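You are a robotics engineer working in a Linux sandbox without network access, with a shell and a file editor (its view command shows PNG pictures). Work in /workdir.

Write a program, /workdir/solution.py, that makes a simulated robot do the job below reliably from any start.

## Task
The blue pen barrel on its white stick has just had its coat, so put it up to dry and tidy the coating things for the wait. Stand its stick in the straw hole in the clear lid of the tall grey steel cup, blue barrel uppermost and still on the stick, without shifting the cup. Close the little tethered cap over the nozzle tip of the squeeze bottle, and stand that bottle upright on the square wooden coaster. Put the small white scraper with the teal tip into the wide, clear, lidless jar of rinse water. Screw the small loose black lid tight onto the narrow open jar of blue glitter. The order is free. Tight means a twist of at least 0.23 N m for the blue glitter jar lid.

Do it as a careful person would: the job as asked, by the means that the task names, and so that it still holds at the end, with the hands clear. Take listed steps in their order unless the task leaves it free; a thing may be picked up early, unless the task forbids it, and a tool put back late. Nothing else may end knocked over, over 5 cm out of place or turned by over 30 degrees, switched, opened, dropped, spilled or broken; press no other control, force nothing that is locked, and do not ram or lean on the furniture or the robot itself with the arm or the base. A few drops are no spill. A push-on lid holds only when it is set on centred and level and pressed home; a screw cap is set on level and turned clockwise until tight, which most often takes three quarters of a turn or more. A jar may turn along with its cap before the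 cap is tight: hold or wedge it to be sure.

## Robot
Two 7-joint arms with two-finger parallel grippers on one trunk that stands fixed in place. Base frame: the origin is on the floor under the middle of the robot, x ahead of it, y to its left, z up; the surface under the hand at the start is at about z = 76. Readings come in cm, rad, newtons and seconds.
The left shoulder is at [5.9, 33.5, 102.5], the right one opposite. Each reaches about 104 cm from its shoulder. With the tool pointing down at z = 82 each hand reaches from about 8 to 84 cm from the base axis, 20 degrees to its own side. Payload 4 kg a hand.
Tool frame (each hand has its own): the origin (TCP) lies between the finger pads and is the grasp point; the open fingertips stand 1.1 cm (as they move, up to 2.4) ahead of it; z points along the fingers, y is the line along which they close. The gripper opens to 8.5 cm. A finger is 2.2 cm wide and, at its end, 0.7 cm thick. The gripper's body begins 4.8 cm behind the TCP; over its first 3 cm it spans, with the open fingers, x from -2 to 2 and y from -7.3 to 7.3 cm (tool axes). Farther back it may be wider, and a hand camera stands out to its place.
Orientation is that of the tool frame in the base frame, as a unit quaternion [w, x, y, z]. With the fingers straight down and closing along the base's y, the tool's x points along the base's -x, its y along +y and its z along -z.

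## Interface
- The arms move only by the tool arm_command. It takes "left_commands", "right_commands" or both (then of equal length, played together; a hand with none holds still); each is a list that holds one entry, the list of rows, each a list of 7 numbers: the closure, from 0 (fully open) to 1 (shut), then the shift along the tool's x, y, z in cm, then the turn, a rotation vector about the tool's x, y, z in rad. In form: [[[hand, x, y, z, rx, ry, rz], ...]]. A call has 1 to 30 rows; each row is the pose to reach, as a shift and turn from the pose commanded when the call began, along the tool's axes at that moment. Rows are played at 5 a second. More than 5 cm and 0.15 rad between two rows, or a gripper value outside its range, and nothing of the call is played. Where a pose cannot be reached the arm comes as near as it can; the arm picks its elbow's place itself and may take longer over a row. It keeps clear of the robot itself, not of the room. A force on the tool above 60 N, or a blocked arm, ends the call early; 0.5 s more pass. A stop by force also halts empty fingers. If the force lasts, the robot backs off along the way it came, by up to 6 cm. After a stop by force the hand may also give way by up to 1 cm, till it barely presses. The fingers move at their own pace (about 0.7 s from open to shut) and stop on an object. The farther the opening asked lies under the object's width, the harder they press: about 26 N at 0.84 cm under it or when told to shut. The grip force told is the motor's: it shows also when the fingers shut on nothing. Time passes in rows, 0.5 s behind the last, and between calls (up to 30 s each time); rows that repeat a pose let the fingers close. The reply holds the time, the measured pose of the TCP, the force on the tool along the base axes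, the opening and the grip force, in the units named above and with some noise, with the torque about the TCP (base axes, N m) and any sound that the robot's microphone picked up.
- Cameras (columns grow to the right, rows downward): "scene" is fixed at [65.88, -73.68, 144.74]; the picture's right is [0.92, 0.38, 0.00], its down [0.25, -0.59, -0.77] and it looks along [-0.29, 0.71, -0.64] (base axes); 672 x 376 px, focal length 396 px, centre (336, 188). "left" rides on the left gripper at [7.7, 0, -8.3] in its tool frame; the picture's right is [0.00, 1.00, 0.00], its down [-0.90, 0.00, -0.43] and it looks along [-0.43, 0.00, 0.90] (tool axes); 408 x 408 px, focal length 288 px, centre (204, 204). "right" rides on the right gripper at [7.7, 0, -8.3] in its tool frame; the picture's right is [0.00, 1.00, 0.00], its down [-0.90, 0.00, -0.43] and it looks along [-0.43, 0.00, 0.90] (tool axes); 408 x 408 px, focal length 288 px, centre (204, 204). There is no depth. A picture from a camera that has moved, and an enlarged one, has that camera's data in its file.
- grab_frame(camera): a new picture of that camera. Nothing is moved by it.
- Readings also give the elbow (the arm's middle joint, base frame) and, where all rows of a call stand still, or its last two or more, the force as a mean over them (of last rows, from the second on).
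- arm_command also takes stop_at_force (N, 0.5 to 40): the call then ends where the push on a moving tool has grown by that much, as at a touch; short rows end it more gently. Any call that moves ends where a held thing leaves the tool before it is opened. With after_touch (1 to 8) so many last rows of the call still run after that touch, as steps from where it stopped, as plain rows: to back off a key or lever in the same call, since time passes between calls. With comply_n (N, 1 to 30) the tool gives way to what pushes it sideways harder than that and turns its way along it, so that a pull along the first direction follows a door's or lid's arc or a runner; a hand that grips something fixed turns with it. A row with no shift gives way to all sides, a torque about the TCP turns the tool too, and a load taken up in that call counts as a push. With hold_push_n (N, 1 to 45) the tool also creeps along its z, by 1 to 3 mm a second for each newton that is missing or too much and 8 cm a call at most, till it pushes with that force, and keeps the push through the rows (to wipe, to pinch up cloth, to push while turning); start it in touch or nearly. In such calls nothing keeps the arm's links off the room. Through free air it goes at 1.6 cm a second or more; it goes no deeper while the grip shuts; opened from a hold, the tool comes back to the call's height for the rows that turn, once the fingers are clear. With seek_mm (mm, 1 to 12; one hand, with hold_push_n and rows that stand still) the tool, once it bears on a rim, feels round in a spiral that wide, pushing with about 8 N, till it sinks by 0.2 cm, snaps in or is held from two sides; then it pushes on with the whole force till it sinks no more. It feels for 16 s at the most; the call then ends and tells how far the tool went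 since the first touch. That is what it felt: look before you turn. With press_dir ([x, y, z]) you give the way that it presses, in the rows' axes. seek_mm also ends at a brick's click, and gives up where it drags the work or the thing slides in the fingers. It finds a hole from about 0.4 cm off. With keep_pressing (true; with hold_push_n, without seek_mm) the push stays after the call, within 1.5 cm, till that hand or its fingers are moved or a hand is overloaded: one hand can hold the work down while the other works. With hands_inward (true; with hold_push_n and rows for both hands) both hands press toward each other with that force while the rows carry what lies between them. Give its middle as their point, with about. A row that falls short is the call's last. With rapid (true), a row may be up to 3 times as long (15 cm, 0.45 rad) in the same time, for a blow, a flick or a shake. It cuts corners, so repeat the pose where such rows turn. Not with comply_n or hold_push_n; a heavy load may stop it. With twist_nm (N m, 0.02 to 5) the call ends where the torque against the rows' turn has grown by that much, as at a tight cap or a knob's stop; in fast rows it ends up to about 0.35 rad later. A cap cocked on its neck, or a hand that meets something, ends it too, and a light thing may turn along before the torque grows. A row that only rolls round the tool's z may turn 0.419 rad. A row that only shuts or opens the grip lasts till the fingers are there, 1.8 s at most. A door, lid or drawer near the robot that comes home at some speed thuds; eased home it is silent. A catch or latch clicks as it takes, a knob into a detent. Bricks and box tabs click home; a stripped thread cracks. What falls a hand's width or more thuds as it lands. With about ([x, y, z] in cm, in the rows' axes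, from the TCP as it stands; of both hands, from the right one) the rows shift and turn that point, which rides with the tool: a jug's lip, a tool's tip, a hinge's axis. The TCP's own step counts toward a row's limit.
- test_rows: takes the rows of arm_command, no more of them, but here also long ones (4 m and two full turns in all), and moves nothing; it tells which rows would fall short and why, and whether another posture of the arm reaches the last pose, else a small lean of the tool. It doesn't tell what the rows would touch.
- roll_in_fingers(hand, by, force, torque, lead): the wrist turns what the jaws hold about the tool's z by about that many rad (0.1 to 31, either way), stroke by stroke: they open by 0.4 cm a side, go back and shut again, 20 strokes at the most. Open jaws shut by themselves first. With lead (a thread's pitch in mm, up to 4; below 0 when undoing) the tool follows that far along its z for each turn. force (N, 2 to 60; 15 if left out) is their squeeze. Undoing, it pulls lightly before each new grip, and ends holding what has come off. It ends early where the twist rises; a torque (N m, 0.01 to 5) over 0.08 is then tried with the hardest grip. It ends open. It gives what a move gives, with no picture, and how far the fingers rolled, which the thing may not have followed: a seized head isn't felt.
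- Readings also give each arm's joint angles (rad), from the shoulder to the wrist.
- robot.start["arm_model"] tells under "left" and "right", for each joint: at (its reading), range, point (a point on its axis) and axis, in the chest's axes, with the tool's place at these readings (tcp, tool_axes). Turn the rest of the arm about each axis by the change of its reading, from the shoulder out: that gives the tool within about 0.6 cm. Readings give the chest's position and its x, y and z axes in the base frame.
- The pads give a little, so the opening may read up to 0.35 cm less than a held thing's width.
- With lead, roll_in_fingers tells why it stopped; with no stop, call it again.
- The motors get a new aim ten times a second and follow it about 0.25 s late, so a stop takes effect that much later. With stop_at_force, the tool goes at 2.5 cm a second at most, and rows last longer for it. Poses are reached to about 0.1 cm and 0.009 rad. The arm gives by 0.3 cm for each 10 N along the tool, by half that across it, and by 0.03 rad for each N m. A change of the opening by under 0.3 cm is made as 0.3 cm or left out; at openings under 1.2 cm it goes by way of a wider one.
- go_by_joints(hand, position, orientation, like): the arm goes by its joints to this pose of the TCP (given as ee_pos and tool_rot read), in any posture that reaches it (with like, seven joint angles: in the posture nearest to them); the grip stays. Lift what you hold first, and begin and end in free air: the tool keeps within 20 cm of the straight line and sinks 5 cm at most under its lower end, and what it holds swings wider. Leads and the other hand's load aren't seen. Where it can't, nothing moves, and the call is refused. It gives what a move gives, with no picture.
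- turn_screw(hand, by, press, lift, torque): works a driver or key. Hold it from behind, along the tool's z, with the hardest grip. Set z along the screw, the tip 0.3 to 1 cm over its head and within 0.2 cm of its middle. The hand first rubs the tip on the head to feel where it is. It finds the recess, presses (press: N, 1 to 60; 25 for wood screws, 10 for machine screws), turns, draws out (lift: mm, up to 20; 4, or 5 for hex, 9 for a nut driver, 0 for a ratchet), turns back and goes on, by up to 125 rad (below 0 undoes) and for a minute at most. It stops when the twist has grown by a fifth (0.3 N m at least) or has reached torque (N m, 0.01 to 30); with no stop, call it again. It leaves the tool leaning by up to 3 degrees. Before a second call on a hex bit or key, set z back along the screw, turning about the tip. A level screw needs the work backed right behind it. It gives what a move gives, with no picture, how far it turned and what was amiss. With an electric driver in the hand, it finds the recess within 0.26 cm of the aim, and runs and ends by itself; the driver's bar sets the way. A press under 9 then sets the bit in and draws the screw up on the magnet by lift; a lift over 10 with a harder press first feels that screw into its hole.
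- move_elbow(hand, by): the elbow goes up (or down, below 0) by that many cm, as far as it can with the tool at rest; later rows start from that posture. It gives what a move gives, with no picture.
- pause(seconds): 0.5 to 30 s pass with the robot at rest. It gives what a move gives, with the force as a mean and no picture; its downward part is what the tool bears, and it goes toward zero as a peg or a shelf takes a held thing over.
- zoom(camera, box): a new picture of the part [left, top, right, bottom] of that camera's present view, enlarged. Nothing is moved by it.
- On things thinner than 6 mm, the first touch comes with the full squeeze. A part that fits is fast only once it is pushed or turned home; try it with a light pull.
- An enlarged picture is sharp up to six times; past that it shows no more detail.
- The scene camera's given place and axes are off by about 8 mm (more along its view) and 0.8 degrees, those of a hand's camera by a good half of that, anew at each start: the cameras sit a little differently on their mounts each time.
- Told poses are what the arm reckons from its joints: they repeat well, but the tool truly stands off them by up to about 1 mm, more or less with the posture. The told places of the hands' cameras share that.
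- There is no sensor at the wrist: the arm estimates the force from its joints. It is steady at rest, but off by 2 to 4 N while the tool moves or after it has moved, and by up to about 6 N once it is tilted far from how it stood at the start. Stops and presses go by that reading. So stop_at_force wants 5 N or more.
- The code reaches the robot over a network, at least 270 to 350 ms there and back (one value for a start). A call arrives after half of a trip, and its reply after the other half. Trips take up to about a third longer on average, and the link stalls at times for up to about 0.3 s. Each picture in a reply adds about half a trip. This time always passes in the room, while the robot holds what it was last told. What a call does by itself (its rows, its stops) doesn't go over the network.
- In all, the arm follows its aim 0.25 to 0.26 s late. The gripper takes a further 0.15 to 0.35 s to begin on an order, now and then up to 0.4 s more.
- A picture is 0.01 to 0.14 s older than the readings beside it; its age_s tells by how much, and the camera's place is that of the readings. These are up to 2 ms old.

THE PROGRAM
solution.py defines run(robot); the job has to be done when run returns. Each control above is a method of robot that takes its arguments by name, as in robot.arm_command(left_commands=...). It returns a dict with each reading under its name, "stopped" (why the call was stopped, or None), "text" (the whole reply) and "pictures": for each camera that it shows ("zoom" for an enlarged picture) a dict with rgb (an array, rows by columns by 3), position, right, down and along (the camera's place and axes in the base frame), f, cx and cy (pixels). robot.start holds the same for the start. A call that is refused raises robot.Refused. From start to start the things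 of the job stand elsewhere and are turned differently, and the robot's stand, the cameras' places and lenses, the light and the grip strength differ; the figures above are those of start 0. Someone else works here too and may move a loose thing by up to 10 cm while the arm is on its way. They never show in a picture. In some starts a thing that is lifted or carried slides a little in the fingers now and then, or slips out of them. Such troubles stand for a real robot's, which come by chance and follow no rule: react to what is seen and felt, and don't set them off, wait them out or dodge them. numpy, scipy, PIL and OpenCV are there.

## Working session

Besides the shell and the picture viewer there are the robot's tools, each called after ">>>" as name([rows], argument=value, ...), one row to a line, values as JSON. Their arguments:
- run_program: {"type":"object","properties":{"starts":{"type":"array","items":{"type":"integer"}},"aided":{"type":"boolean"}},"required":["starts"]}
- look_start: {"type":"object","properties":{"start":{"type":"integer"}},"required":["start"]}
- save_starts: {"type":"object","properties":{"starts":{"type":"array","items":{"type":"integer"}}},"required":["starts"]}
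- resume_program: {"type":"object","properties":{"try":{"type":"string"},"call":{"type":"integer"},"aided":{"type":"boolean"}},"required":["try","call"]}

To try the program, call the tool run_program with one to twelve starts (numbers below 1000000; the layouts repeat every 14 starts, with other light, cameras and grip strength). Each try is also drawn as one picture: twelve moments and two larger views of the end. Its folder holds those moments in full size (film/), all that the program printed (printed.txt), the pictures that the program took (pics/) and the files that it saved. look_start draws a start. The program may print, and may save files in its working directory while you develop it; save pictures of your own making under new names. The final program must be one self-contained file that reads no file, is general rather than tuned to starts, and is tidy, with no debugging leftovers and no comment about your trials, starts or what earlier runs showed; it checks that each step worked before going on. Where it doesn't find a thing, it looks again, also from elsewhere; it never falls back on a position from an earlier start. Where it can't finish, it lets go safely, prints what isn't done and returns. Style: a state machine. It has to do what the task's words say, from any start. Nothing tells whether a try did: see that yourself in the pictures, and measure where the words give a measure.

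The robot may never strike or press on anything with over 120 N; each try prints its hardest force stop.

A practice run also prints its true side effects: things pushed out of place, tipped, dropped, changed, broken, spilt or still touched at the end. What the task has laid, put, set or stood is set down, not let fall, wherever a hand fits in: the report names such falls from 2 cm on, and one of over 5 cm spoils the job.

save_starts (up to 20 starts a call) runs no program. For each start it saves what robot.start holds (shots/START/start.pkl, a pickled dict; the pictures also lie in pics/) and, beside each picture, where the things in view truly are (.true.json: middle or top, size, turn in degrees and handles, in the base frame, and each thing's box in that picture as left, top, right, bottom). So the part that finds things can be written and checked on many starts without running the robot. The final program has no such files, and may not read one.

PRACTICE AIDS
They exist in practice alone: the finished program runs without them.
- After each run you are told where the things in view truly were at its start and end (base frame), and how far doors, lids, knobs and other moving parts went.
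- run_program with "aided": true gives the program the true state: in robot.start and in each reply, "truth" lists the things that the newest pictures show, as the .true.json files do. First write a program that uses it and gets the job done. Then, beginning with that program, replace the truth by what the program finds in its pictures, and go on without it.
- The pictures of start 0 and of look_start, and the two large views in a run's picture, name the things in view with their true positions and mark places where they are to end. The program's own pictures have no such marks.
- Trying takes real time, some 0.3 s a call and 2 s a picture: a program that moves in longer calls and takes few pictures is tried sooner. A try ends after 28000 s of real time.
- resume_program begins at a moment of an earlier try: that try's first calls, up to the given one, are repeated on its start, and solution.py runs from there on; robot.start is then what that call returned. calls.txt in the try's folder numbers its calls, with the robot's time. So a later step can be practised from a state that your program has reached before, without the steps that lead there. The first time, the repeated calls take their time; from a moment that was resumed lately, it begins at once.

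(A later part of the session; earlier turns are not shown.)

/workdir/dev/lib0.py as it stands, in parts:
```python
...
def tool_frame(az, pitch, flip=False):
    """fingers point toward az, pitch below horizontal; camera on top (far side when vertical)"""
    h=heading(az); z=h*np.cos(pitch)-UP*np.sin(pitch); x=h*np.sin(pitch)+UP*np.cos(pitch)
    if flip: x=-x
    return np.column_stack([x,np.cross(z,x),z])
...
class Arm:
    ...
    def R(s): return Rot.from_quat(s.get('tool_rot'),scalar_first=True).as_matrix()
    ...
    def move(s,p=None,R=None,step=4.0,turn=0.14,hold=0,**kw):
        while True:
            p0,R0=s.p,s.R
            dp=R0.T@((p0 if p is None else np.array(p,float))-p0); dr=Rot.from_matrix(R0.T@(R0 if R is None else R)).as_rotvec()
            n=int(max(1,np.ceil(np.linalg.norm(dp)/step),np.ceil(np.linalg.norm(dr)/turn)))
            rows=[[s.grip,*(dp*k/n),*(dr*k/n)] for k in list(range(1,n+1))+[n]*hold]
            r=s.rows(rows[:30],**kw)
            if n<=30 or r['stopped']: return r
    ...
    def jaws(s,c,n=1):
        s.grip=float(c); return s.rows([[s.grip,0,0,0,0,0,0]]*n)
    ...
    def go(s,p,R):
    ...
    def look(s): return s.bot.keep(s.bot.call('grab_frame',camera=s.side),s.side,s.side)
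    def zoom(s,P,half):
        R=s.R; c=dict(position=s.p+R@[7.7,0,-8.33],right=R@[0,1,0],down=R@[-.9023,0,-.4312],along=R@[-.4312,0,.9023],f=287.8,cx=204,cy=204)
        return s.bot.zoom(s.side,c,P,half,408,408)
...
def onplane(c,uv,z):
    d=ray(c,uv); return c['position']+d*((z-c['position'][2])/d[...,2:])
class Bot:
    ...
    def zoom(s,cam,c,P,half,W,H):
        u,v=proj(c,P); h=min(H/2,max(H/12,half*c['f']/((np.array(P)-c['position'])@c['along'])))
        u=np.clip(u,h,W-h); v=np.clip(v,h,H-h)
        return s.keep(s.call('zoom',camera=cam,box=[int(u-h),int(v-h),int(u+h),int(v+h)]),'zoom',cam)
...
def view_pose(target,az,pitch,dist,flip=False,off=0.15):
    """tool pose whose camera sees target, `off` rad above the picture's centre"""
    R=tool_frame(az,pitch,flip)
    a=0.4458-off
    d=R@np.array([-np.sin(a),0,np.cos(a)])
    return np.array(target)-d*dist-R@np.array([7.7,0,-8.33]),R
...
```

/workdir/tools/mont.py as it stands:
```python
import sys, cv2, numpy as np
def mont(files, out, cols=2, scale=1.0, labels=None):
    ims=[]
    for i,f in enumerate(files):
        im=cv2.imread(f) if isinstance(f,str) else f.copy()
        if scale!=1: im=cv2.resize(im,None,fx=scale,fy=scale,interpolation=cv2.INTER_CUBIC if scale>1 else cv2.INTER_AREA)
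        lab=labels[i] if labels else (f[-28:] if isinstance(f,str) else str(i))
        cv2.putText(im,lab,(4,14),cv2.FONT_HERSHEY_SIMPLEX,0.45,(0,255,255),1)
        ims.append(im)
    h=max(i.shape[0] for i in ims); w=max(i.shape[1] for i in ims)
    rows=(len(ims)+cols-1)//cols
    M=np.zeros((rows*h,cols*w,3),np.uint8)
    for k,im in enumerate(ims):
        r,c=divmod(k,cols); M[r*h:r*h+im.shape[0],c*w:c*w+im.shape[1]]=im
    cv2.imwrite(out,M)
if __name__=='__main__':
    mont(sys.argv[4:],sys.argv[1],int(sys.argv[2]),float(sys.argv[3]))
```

View /workdir/view/a.png

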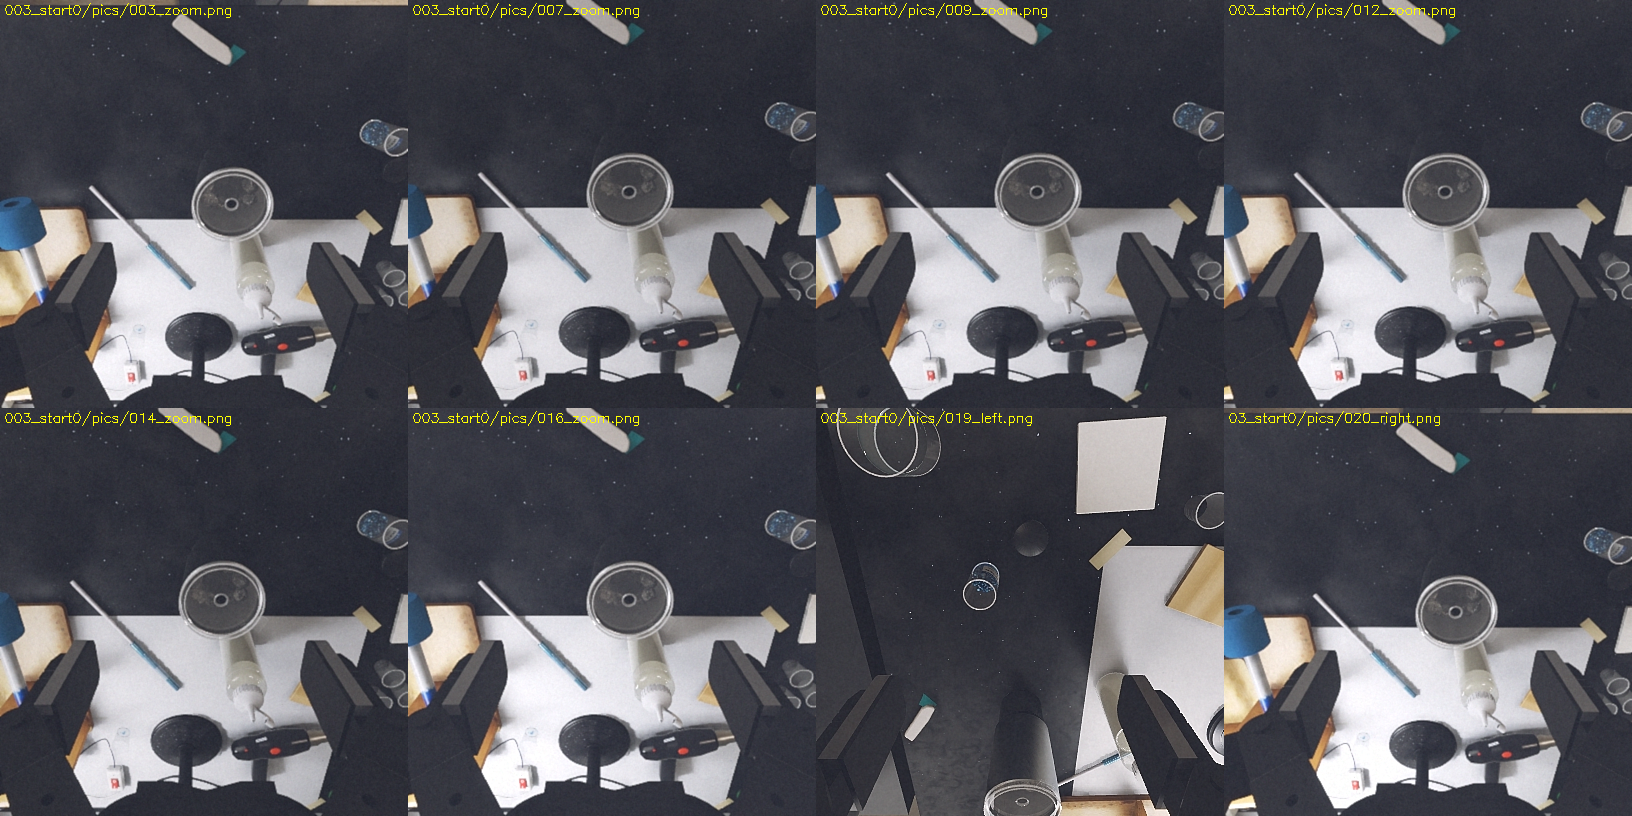

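View /workdir/view/b.png

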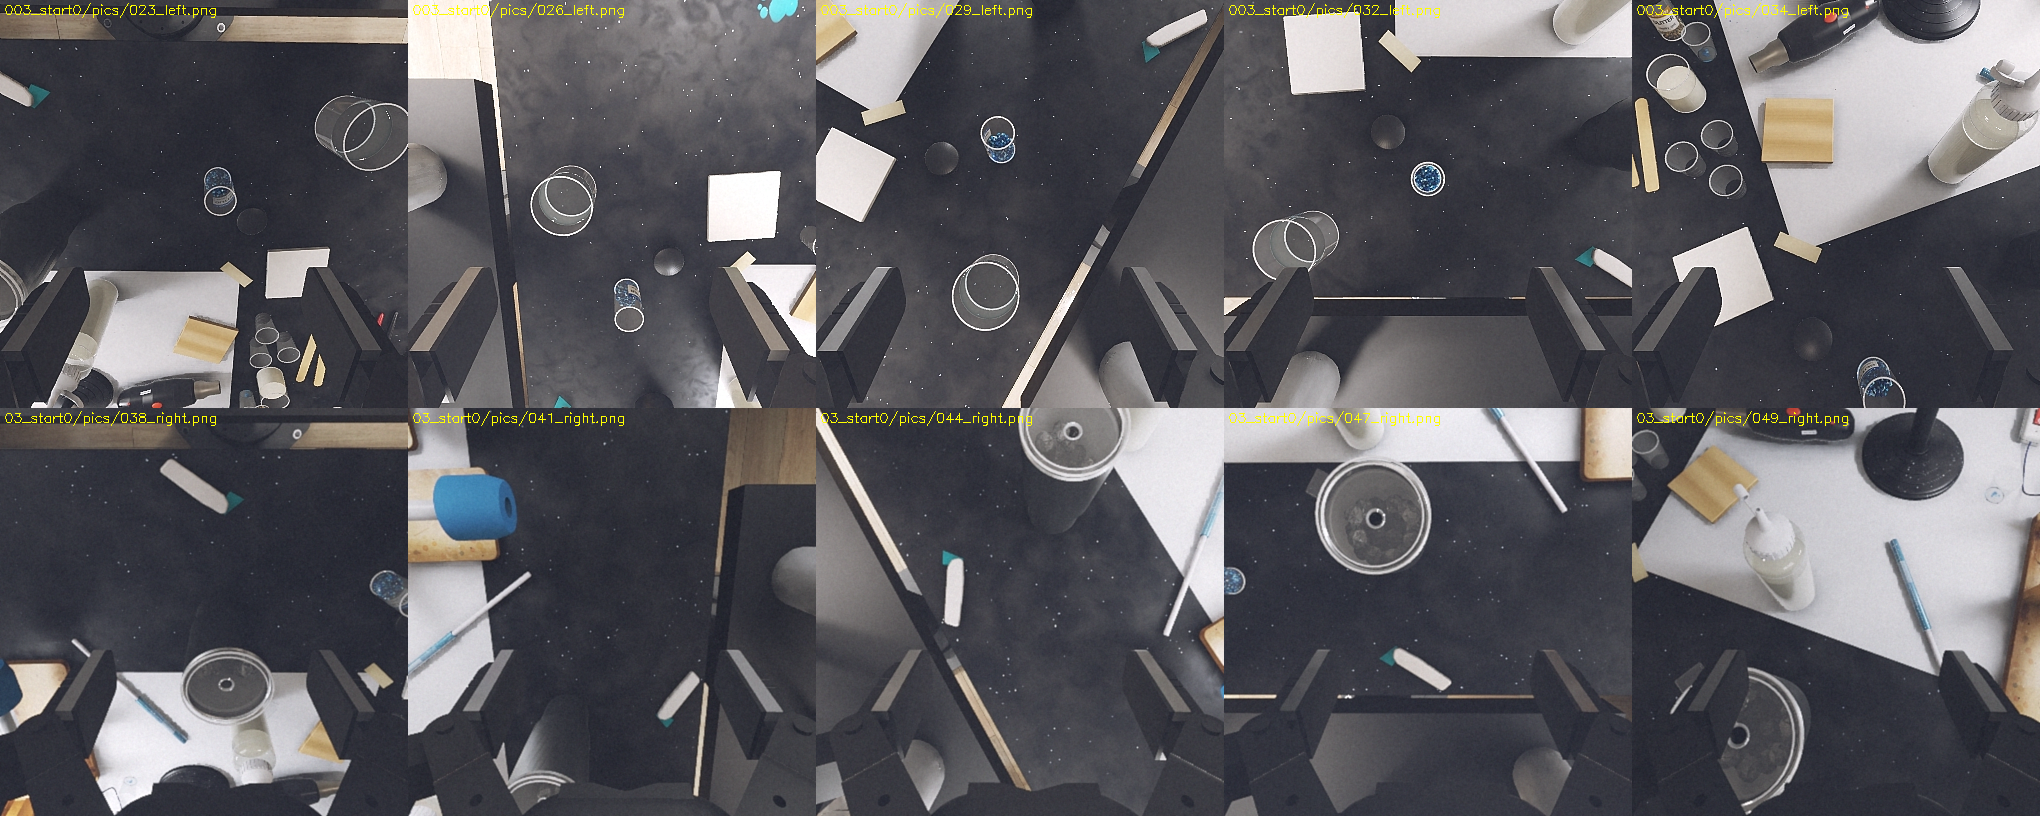

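```bash
cd /workdir && cat > dev/util.py <<'EOF'
import json,glob,cv2,numpy as np,os
def load(png):
    j=json.load(open(png[:-4]+'.json'))
    p={k:(np.array(v) if isinstance(v,list) else v) for k,v in j.items()}
    p['rgb']=cv2.imread(png)[:,:,::-1].copy(); p['file']=png
    return p
EOF
cat > dev/t_cal.py <<'EOF'
import sys; sys.path.insert(0,'dev')
from lib0 import *; from util import *
from scipy import ndimage as ndi
from scipy.spatial import cKDTree
from scipy.optimize import least_squares
def specks(p):
    g=cv2.cvtColor(p['rgb'],cv2.COLOR_RGB2GRAY)
    bg=cv2.medianBlur(g,9).astype(np.float32)
    d=cv2.GaussianBlur(g.astype(np.float32)-bg,(0,0),0.9)
    noise=1.48*np.median(np.abs(d))
    k=np.ones((11,11),np.uint8); k[2:-2,2:-2]=0
    around=cv2.dilate(np.abs(d),k)
    v,u=np.nonzero((d==cv2.dilate(d,np.ones((5,5))))&(d>6*noise)&(d>2*around)&(bg<140))
    m=(u>4)&(u<403)&(v>4)&(v<403); u,v=u[m],v[m]
    du=0.5*(d[v,u-1]-d[v,u+1])/(d[v,u-1]-2*d[v,u]+d[v,u+1]); dv=0.5*(d[v-1,u]-d[v+1,u])/(d[v-1,u]-2*d[v,u]+d[v+1,u])
    return np.c_[u+du+.5,v+dv+.5]
def fixed(p,x):
    A=np.c_[p['right'],p['down'],p['along']]; B=A@Rot.from_rotvec(x[3:6]).as_matrix()
    return dict(p,position=p['position']+A@x[:3],right=B[:,0],down=B[:,1],along=B[:,2],f=p['f']*(1+x[7]))
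def und(uv,k):
    d=(uv-204)/288; return 204+288*d*(1+k*(d**2).sum(1,keepdims=True))
if __name__=='__main__':
  for side in ('left','right'):
    pics=[load(f) for f in sorted(glob.glob(f'runs/003_start0/pics/*_{side}.png'))]
    S=[specks(p) for p in pics]; print([len(s) for s in S])
    x=np.zeros(9); x[6]=76
    def pts(x): return [onplane(fixed(p,x),und(s,x[8]),x[6])[:,:2] for p,s in zip(pics,S)]
    for tol,free in ((0.35,0),(0.25,0),(0.15,0),(0.15,1),(0.15,2)):
        W=pts(x); M=[]
        for i in range(len(pics)):
            for j in range(i):
                d=W[i][:,None]-W[j][None]; a,b=np.nonzero(np.linalg.norm(d,axis=2)<(2.5 if tol>.3 else tol)); dd=d[a,b]
                if len(dd)<3: continue
                if tol>.3:
                    near=np.linalg.norm(dd[:,None]-dd[None],axis=2)<tol; k=near[near.sum(1).argmax()]; a,b=a[k],b[k]
                if len(a)>=6: M.append((i,j,a,b))
        def res(x):
            W=pts(x); return np.concatenate([(W[i][a]-W[j][b]).ravel()/0.04 for i,j,a,b in M]+[x[:3]/1,x[3:6]/0.02,[(x[6]-76)/1,x[7]*(10 if free else 1e5),x[8]*(10 if free>1 else 1e5)]])
        r=least_squares(res,x,loss='soft_l1'); x=r.x
        sd=np.sqrt(np.diag(np.linalg.inv(r.jac.T@r.jac)))
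        print(side,sum(len(m[2]) for m in M),len(M),np.round(x*[1,1,1,57.3,57.3,57.3,1,100,100],3),'med',np.median(np.abs(r.fun))*.04); print('    sd',sd*[1,1,1,57.3,57.3,57.3,1,100,100])
EOF
python3 dev/t_cal.py
```

```text
[100, 74, 108, 102, 114, 106, 64]
left 968 21 [ 0.26 -0.3   0.65 -0.08  0.38 -0.06 75.95  0.    0.  ] med 0.0384965856051771
    sd [0.01 0.01 0.01 0.01 0.01 0.01 0.01 0.   0.  ]
left 925 21 [ 0.25 -0.3   0.65 -0.08  0.39 -0.06 75.94  0.    0.  ] med 0.03721949931655644
    sd [0.01 0.01 0.01 0.01 0.01 0.01 0.01 0.   0.  ]
left 891 21 [ 0.25 -0.31  0.65 -0.09  0.38 -0.07 75.93  0.    0.  ] med 0.03567114106377289
    sd [0.01 0.01 0.01 0.01 0.01 0.01 0.01 0.   0.  ]
left 892 21 [ 0.25 -0.32  0.55 -0.1   0.38 -0.06 75.92  0.28 -0.  ] med 0.03548001864449901
    sd [0.01 0.01 0.04 0.01 0.01 0.01 0.01 0.09 0.  ]
left 891 21 [ 0.25 -0.32  0.54 -0.1   0.38 -0.06 75.92  0.29  0.  ] med 0.03559669418986289
    sd [0.01 0.01 0.04 0.01 0.01 0.01 0.01 0.09 0.05]
[65, 71, 82, 81, 96, 90, 47]
right 573 19 [-0.31  0.42 -0.83 -0.28 -0.19 -0.11 75.97 -0.   -0.  ] med 0.027247252910576947
    sd [0.01 0.01 0.01 0.02 0.02 0.01 0.01 0.   0.  ]
right 567 19 [-0.31  0.42 -0.83 -0.28 -0.2  -0.1  75.97 -0.   -0.  ] med 0.02696979636595742
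    sd [0.01 0.01 0.01 0.02 0.02 0.01 0.01 0.   0.  ]
right 554 19 [-0.3   0.41 -0.82 -0.29 -0.2  -0.1  75.96 -0.   -0.  ] med 0.025978020488498288
    sd [0.01 0.01 0.01 0.02 0.02 0.01 0.01 0.   0.  ]
right 554 19 [-0.3   0.42 -0.77 -0.28 -0.2  -0.1  75.96 -0.14 -0.  ] med 0.026251946560762462
    sd [0.01 0.01 0.06 0.02 0.02 0.01 0.02 0.14 0.  ]
right 554 19 [-0.3   0.42 -0.78 -0.28 -0.2  -0.1  75.96 -0.14 -0.08] med 0.025779564286203538
    sd [0.01 0.02 0.06 0.02 0.02 0.01 0.02 0.14 0.08]
```

```bash
cd /workdir && cat > dev/e2.py <<'EOF'
def run(robot):
    b=Bot(robot); L,R=b.L,b.R
    L.go([42,20,96],tool_frame(0,90*D,True))
    R.go([42,-20,112],tool_frame(90*D,70*D))
    R.move([42,-15,104],tool_frame(90*D,-10*D))
    R.zoom([40,20,108],16)
    L.go([42,20,96],tool_frame(90*D,90*D,True))
    R.zoom([42,20,108],16)
    L.move([42,20,107])
    for c in (0,0.25,0.5,0.75,1):
        L.jaws(c); R.zoom([42,20,111],8.5)
    L.jaws(0)
    L.go([45,30,115],tool_frame(-10*D,60*D))
    L.move([62,25,112],tool_frame(-25*D,-20*D)); L.look()
    R.move([45,-25,112],tool_frame(60*D,0*D))
    R.move([62,-25,112],tool_frame(10*D,-20*D)); R.look()
    R.move([62,-25,108],tool_frame(-30*D,10*D)); R.look()
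    R.move([45,-35,112],tool_frame(0*D,70*D))
    R.zoom([58,-26,76.7],14)
    # cap from its side
    L.move([45,10,108],tool_frame(-31*D,30*D))
    L.move(*view_pose([59.4,-4.7,94],-31*D,15*D,21,off=0.3))
    L.zoom([59.4,-4.7,94],3.4); L.look()
    L.move([55,-3,108],tool_frame(-31*D,60*D))
    L.move(*view_pose([59.4,-4.7,94],-31*D,80*D,21,off=0.3))
    L.zoom([59.4,-4.7,94],3.4)
EOF
cat dev/lib0.py dev/e2.py > solution.py
```

```text
(no output)
```

>>> run_program(starts=[0], aided=true)

```text
start 0: the program ran to its end; ended at 67 s after 35 calls; force stops 0; side effects: turner was pushed out of place; picture: runs/004_start0/film.png
truly, at the start (base frame, cm): bottle tip cap middle [60.4, -3.1, 94.4], turned to 72.0 degrees (shut 0.0, open 100.0); squeeze bottle middle [59.0, -5.4, 84.2], turned -107.0 degrees; wooden coaster middle [70.9, 13.1, 76.5], turned 70.0 degrees; silicone scraper middle [24.2, -12.6, 76.5], turned 53.0 degrees; rinse water jar middle [29.5, 31.0, 80.5], turned -160.0 degrees; blue glitter jar middle [37.7, 14.6, 79.7], turned 123.0 degrees; pen stick middle [55.0, -28.2, 76.7], turned 127.0 degrees; drying cup straw hole top [43.0, -10.0, 83.9], turned -90.0 degrees; clear cup lid middle [43.0, -9.6, 93.2], turned -90.0 degrees; crumpled paper scrap middle [40.2, -8.9, 89.0], turned -51.0 degrees; crumpled paper scrap middle [41.8, -13.0, 88.6], turned -119.0 degrees; crumpled paper scrap middle [41.8, -7.4, 89.1], turned 116.0 degrees; crumpled paper scrap middle [44.3, -12.9, 88.7], turned -26.0 degrees; crumpled paper scrap middle [44.3, -7.1, 88.7], turned -142.0 degrees; crumpled paper scrap middle [43.1, -13.2, 87.3], turned 100.0 degrees; crumpled paper scrap middle [42.8, -6.8, 87.6], turned 100.0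 degrees
truly, at the end (base frame, cm): bottle tip cap middle [60.4, -3.1, 94.4], turned to 72.0 degrees (shut 0.0, open 100.0); squeeze bottle middle [59.0, -5.4, 84.2], turned -107.0 degrees; wooden coaster middle [70.9, 13.1, 76.5], turned 70.0 degrees; silicone scraper middle [24.2, -12.6, 76.5], turned 53.0 degrees; rinse water jar middle [29.5, 31.0, 80.5], turned -160.0 degrees; pen stick middle [54.2, -26.3, 76.7], turned 117.0 degrees; nozzle cap middle [59.0, -5.4, 93.5], turned -107.0 degrees; clear cup lid middle [43.1, -5.4, 93.2], turned -99.0 degrees; left turner arm middle [57.8, -31.9, 85.8], turned to -0.1 degrees (shut 0.0, open 360.0); steel drying cup middle [43.0, -5.9, 84.6], turned -99.0 degrees; stand pole middle [86.1, -14.7, 101.3], slid to 0.01 (shut 0.0, open 13.0); stand twist clutch middle [86.1, -14.7, 97.1], turned to 0.0 degrees (shut 0.0, open 90.0); phone holder middle [85.9, -13.6, 120.7], turned to 0.0 degrees (shut 0.0, open 80.0); phone holder jaw middle [85.9, -13.1, 124.3], slid to -0.0 (shut 0.0, open 2.8); top-coated pen barrel middle [65.8, -20.4, 76.7], turned 117.0 degrees; left cup turner middle [69.1, -36.2, 82.5], turned -112.0 degrees
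truly, parts that move: bottle tip cap turns from 0 (shut) to 100 (open) degrees: 72 at the start, 72 to 72 on the way, 72 at the end; phone holder turns from 0 (shut) to 80 (open) degrees: 0 at the start, 0 to 0 on the way, 0 at the end; stand pole slides from 0 (shut) to 130 (open) mm: 0.1 at the start, 0.1 to 0.1 on the way, 0.1 at the end; phone holder jaw slides from 0 (shut) to 28 (open) mm: -0 at the start, -0 to -0 on the way, -0 at the end; stand twist clutch turns from 0 (shut) to 90 (open) degrees: 0 at the start, 0 to 0 on the way, 0 at the end; left turner arm turns from 0 (shut) to 360 (open) degrees: 0 at the start, -0.1 to 0 on the way, -0.1 at the end
06 0.03 0.05] w=2.12 gf=0.0 q=[-0.23  0.25 -0.73  1.57  0.17  1.4   1.05] []
[16 t=26.8] left p=[ 41.95  20.03 106.99] F=[-0.3 -0.2  0. ] T=[ 0.1  -0.01  0.05] w=0.0 gf=19.1 q=[-0.23  0.25 -0.73  1.57  0.17  1.4   1.05] []
[18 t=29.4] left p=[ 41.95  20.03 106.99] F=[-0.3 -0.3  0. ] T=[0.11 0.   0.04] w=8.48 gf=0.0 q=[-0.23  0.25 -0.73  1.57  0.17  1.4   1.05] []
like [-0.24 -0.18 -0.19  1.81 -0.17  1.    0.27]
[19 t=32.7] left p=[ 44.95  30.04 115.  ] F=[-0.5 -1.7  1.5] T=[ 0.41 -0.18  0.2 ] w=8.48 gf=0.0 q=[-0.22 -0.18 -0.18  1.81 -0.16  1.    0.26] []
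[20 t=37.4] left p=[ 62.07  24.92 111.97] F=[1.1 2.  0.2] T=[ 0.27 -0.21 -0.14] w=8.48 gf=0.1 q=[ 2.16 -1.87  1.4   2.38  0.28 -0.86  1.71] []
[22 t=39.7] right p=[ 44.95 -25.01 111.97] F=[-1.7  0.4  1.6] T=[-0.33  0.4   0.04] w=8.52 gf=0.1 q=[-0.87  0.45 -0.24  2.3  -1.42  1.53  2.73] []
[23 t=46.8] right p=[ 62.   -25.02 112.04] F=[-1.3  0.8  2.7] T=[0.01 0.79 0.15] w=8.52 gf=0.1 q=[-0.7   1.82 -1.69  2.4   0.4  -1.42  1.8 ] []
[25 t=50.1] right p=[ 61.97 -24.94 107.87] F=[-0.3  1.   3.9] T=[0.49 0.54 0.24] w=8.52 gf=0.1 q=[ 0.44  2.04 -2.74  2.04  1.09 -2.05  2.95] ['the right upper arm leant on something, up to 6 N']
[27 t=51.7] right p=[ 61.24 -25.4  108.1 ] F=[-1.   2.1  3.1] T=[0.25 0.49 0.04] w=8.52 gf=0.2 q=[ 0.5   2.02 -2.84  2.07  1.11 -2.05  3.06] ['right hand out of reach, approached as far as the arm can: row 1 (row 1: joint 6, 7 at its end (1 is at the shoulder); short by 1.3 cm and 0.07 rad)']
[29 t=53.6] left p=[ 58.26  21.55 111.08] F=[0.6 2.3 0.3] T=[ 0.15 -0.19 -0.12] w=8.48 gf=0.1 q=[ 2.21 -1.63  1.38  2.53 -0.03 -1.13  1.68] ['left hand out of reach, approached as far as the arm can: row 2 (row 2: joint 4 at its end (1 is at the shoulder); short by 1.4 cm and 0.052 rad)']
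[30 t=59.5] left p=[ 57.41  20.17 109.63] F=[1.2 2.7 0.4] T=[ 0.25 -0.34 -0.18] w=8.48 gf=0.1 q=[ 2.92 -0.59  3.06  2.53  0.65 -1.63  0.03] ['left hand out of reach, approached as far as the arm can: row 1 (row 1: joint 3, 4 at its end (1 is at the shoulder); short by 1.4 cm and 0.017 rad)']
[33 t=64.9] left p=[ 55.12  -2.98 108.1 ] F=[1.6 0.1 0.7] T=[0.24 0.07 0.  ] w=8.48 gf=0.1 q=[ 3.06 -0.59  1.92  1.46  0.88  1.05 -0.7 ] []
[34 t=66.4] left p=[ 54.74  -2.29 107.22] F=[ 1.2 -0.6  0.9] T=[ 0.14 -0.04 -0.05] w=8.48 gf=0.0 q=[ 3.06 -0.8   1.65  1.36  1.08  1.36 -0.76] ['left hand out of reach, approached as far as the arm can: row 2 (row 2: joint 1 at its end (1 is at the shoulder); short by 1.3 cm and 0.122 rad)']
```

```bash
cd /workdir && grep -v "^{" runs/004_start0/printed.txt | cut -c1-220 | head -12; python3 tools/mont.py view/a.png 5 1 $(ls runs/004_start0/pics/*.png | sed -n 4,18p)
```

```text
like [-0.22  0.36 -0.75  1.82  0.28  1.07  2.51]
[1 t=2.4] left p=[42.   20.04 95.95] F=[0.2 1.1 0.9] T=[-0.13  0.12 -0.02] w=8.52 gf=0.0 q=[-0.22  0.37 -0.75  1.82  0.29  1.07  2.5 ] []
like [-0.17  0.13 -0.28  1.55 -0.32  1.44  1.51]
[2 t=6.3] right p=[ 42.   -19.97 111.98] F=[ 1.5 -0.1  0.1] T=[-0.15  0.27  0.19] w=8.52 gf=0.0 q=[-0.18  0.13 -0.28  1.55 -0.32  1.44  1.51] []
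[3 t=9.2] right p=[ 42.02 -15.06 104.04] F=[-1.7  1.6  1.5] T=[-0.44  0.55  0.06] w=8.52 gf=0.1 q=[-0.59  0.92 -0.35  2.07 -1.2   1.55  2.87] []
like [-0.2   0.36 -0.72  1.82  0.27  1.07  0.95]
[5 t=15.2] left p=[42.01 19.99 96.04] F=[ 0.3 -0.7  1. ] T=[0.24 0.11 0.  ] w=8.52 gf=0.0 q=[-0.19  0.36 -0.7   1.82  0.26  1.07  0.96] []
[7 t=17.1] left p=[ 41.93  20.05 106.95] F=[-0.3  0.1 -0.4] T=[ 0.03 -0.05 -0.01] w=8.52 gf=0.1 q=[-0.23  0.25 -0.73  1.57  0.17  1.39  1.05] []
[8 t=18.1] left p=[ 41.95  20.03 106.99] F=[-0.2 -0.2  0. ] T=[0.09 0.   0.05] w=8.52 gf=0.1 q=[-0.23  0.25 -0.73  1.57  0.17  1.4   1.05] []
[10 t=20.6] left p=[ 41.95  20.03 106.99] F=[-0.3  0.   0. ] T=[0.09 0.01 0.04] w=6.44 gf=0.0 q=[-0.23  0.25 -0.73  1.57  0.17  1.4   1.05] []
[12 t=22.8] left p=[ 41.95  20.03 106.99] F=[-0.1 -0.2  0.1] T=[0.09 0.01 0.05] w=4.24 gf=0.1 q=[-0.23  0.25 -0.73  1.57  0.17  1.4   1.05] []
[14 t=24.7] left p=[ 41.95  20.03 106.99] F=[-0.1 -0.1 -0.1] T=[0.06 0.03 0.05] w=2.12 gf=0.0 q=[-0.23  0.25 -0.73  1.57  0.17  1.4   1.05] []
```

View /workdir/view/a.png

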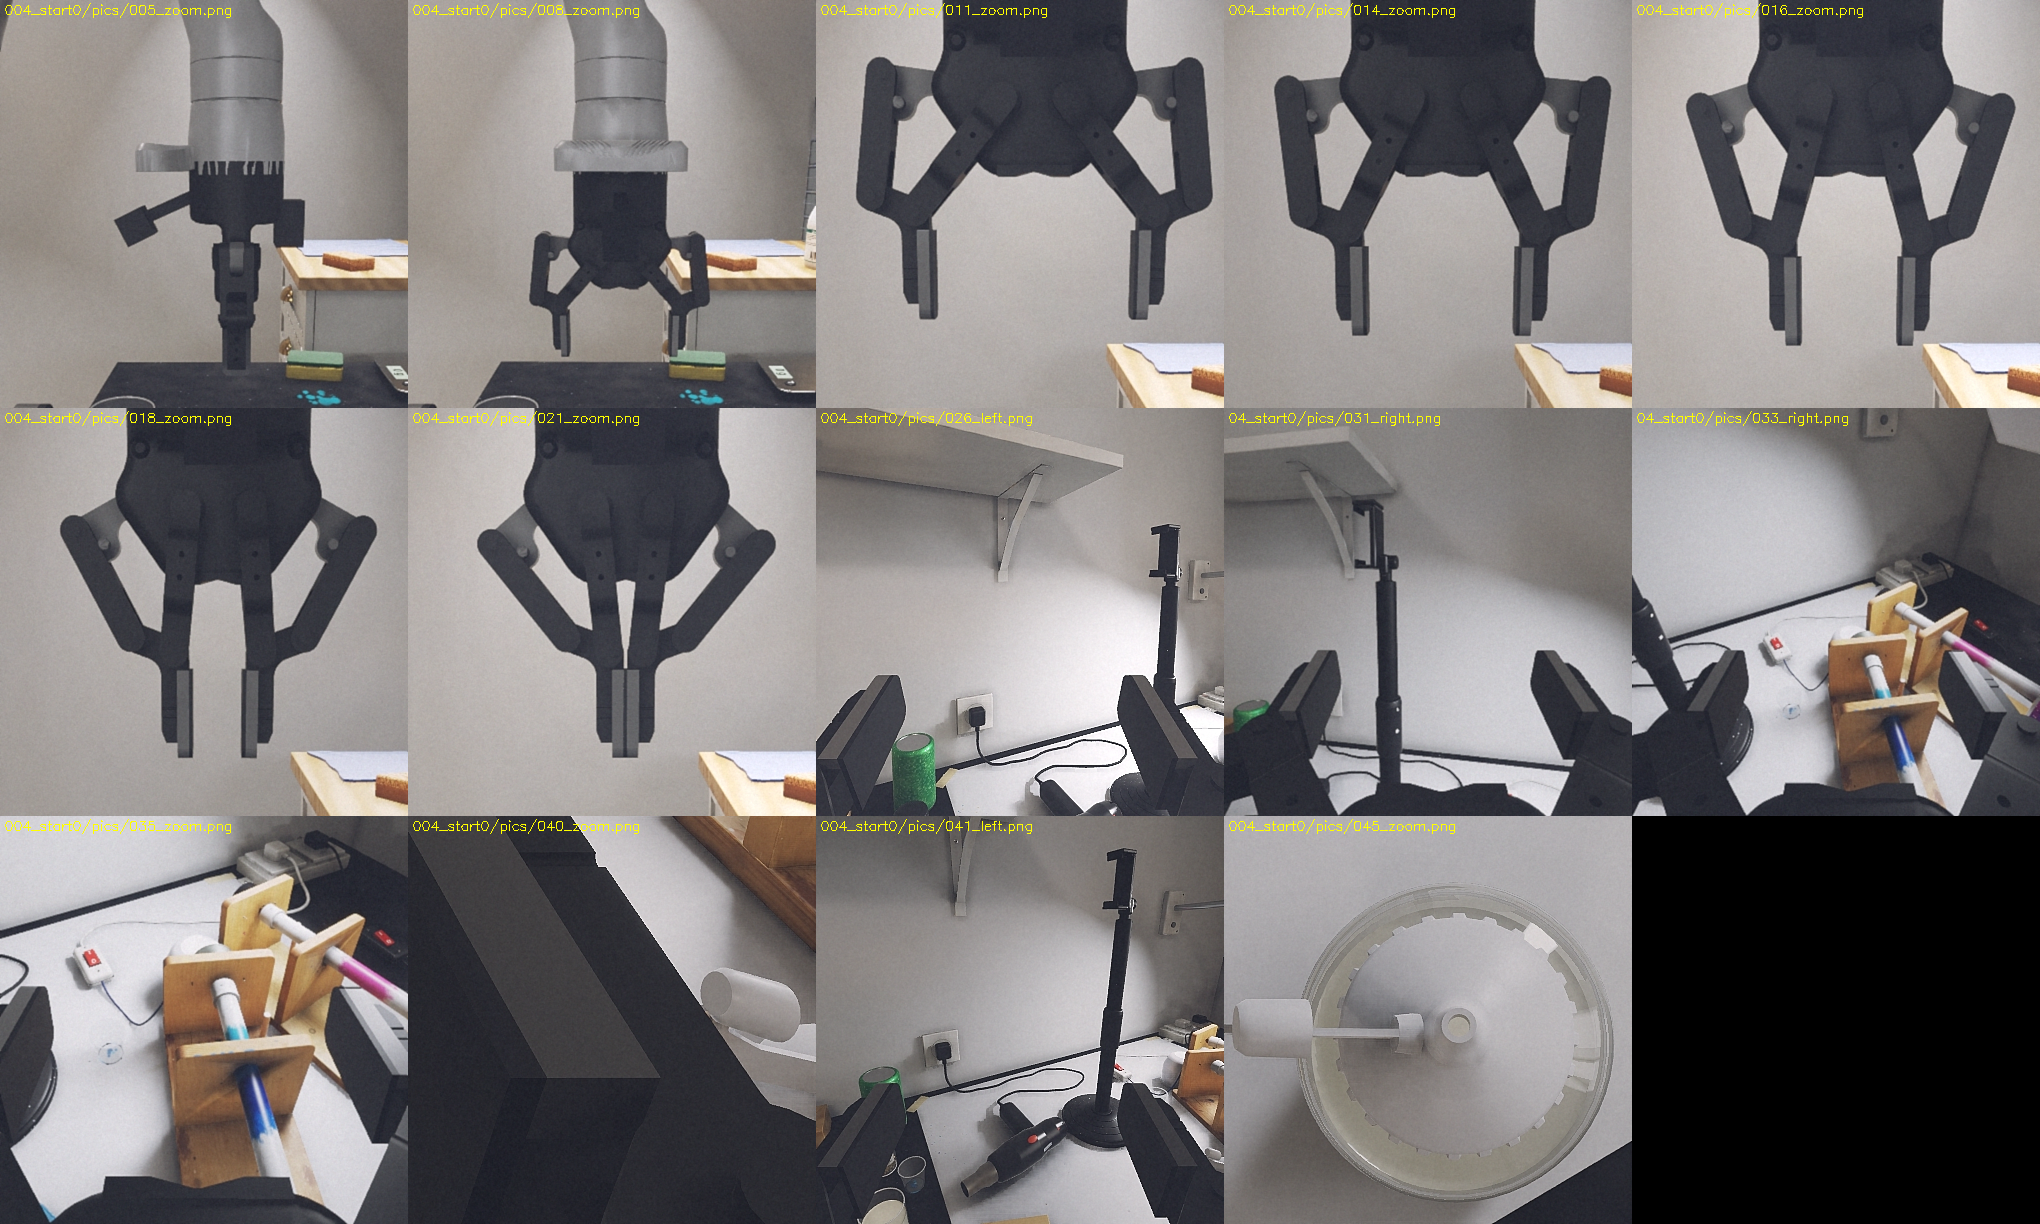

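```bash
cd /workdir && cat >> dev/util.py <<'EOF'
from scipy.spatial.transform import Rotation as Rot
CAL0={'left':np.array([0.25,-0.31,0.65,-0.09/57.3,0.38/57.3,-0.07/57.3]),'right':np.array([-0.3,0.41,-0.82,-0.29/57.3,-0.2/57.3,-0.1/57.3])}
def fix(p,x):
    A=np.c_[p['right'],p['down'],p['along']]; B=A@Rot.from_rotvec(x[3:6]).as_matrix()
    return dict(p,position=p['position']+A@x[:3],right=B[:,0],down=B[:,1],along=B[:,2])
def proj(c,P):
    d=np.asarray(P,float)-c['position']; z=d@c['along']
    return np.stack([c['cx']+c['f']*(d@c['right'])/z,c['cy']+c['f']*(d@c['down'])/z],-1)
def gridview(p,o,ex,ey,xr,yr,s,step=1,lab=2):
    """plane through o; ex to the right, ey upward"""
    xs=np.arange(xr[0],xr[1],1/s); ys=np.arange(yr[1],yr[0],-1/s)
    P=np.array(o)+xs[None,:,None]*np.array(ex)+ys[:,None,None]*np.array(ey)
    uv=(proj(p,P)-.5).astype(np.float32)
    im=cv2.remap(p['rgb'][:,:,::-1].copy(),uv[...,0],uv[...,1],cv2.INTER_CUBIC); g=im.copy()
    for k,x in enumerate(np.arange(xr[0],xr[1],step)):
        u=int(round((x-xr[0])*s)); cv2.line(g,(u,0),(u,9999),(0,255,0),1)
    for k,y in enumerate(np.arange(yr[0],yr[1],step)):
        v=int(round((yr[1]-y)*s)); cv2.line(g,(0,v),(9999,v),(0,255,0),1)
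    im=cv2.addWeighted(im,.8,g,.2,0)
    for x in np.arange(xr[0],xr[1],step*lab): cv2.putText(im,f'{x:g}',(int((x-xr[0])*s),12),0,.38,(0,0,255),1)
    for y in np.arange(yr[0],yr[1],step*lab): cv2.putText(im,f'{y:g}',(0,int((yr[1]-y)*s)),0,.38,(0,0,255),1)
    return im
EOF
cat > /tmp/g.py <<'EOF'
import sys; sys.path[:0]=['dev','tools']
from util import *; from mont import mont
P=lambda n,c='right':fix(load(f'runs/004_start0/pics/{n}_zoom.png'),CAL0[c])
ims=[gridview(P('005'),[42,20.04,95.95],[-1,0,0],[0,0,1],(-8,12),(-4,26),25),
gridview(P('011'),[41.95,20.03,106.99],[1,0,0],[0,0,1],(-9,9),(-4,13),28),
gridview(P('016'),[41.95,20.03,106.99],[1,0,0],[0,0,1],(-9,9),(-4,13),28),
gridview(P('021'),[41.95,20.03,106.99],[1,0,0],[0,0,1],(-9,9),(-4,13),28)]
mont(ims,'view/a.png',4,1,['']*4)
EOF
python3 /tmp/g.py
```

```text
(no output)
```

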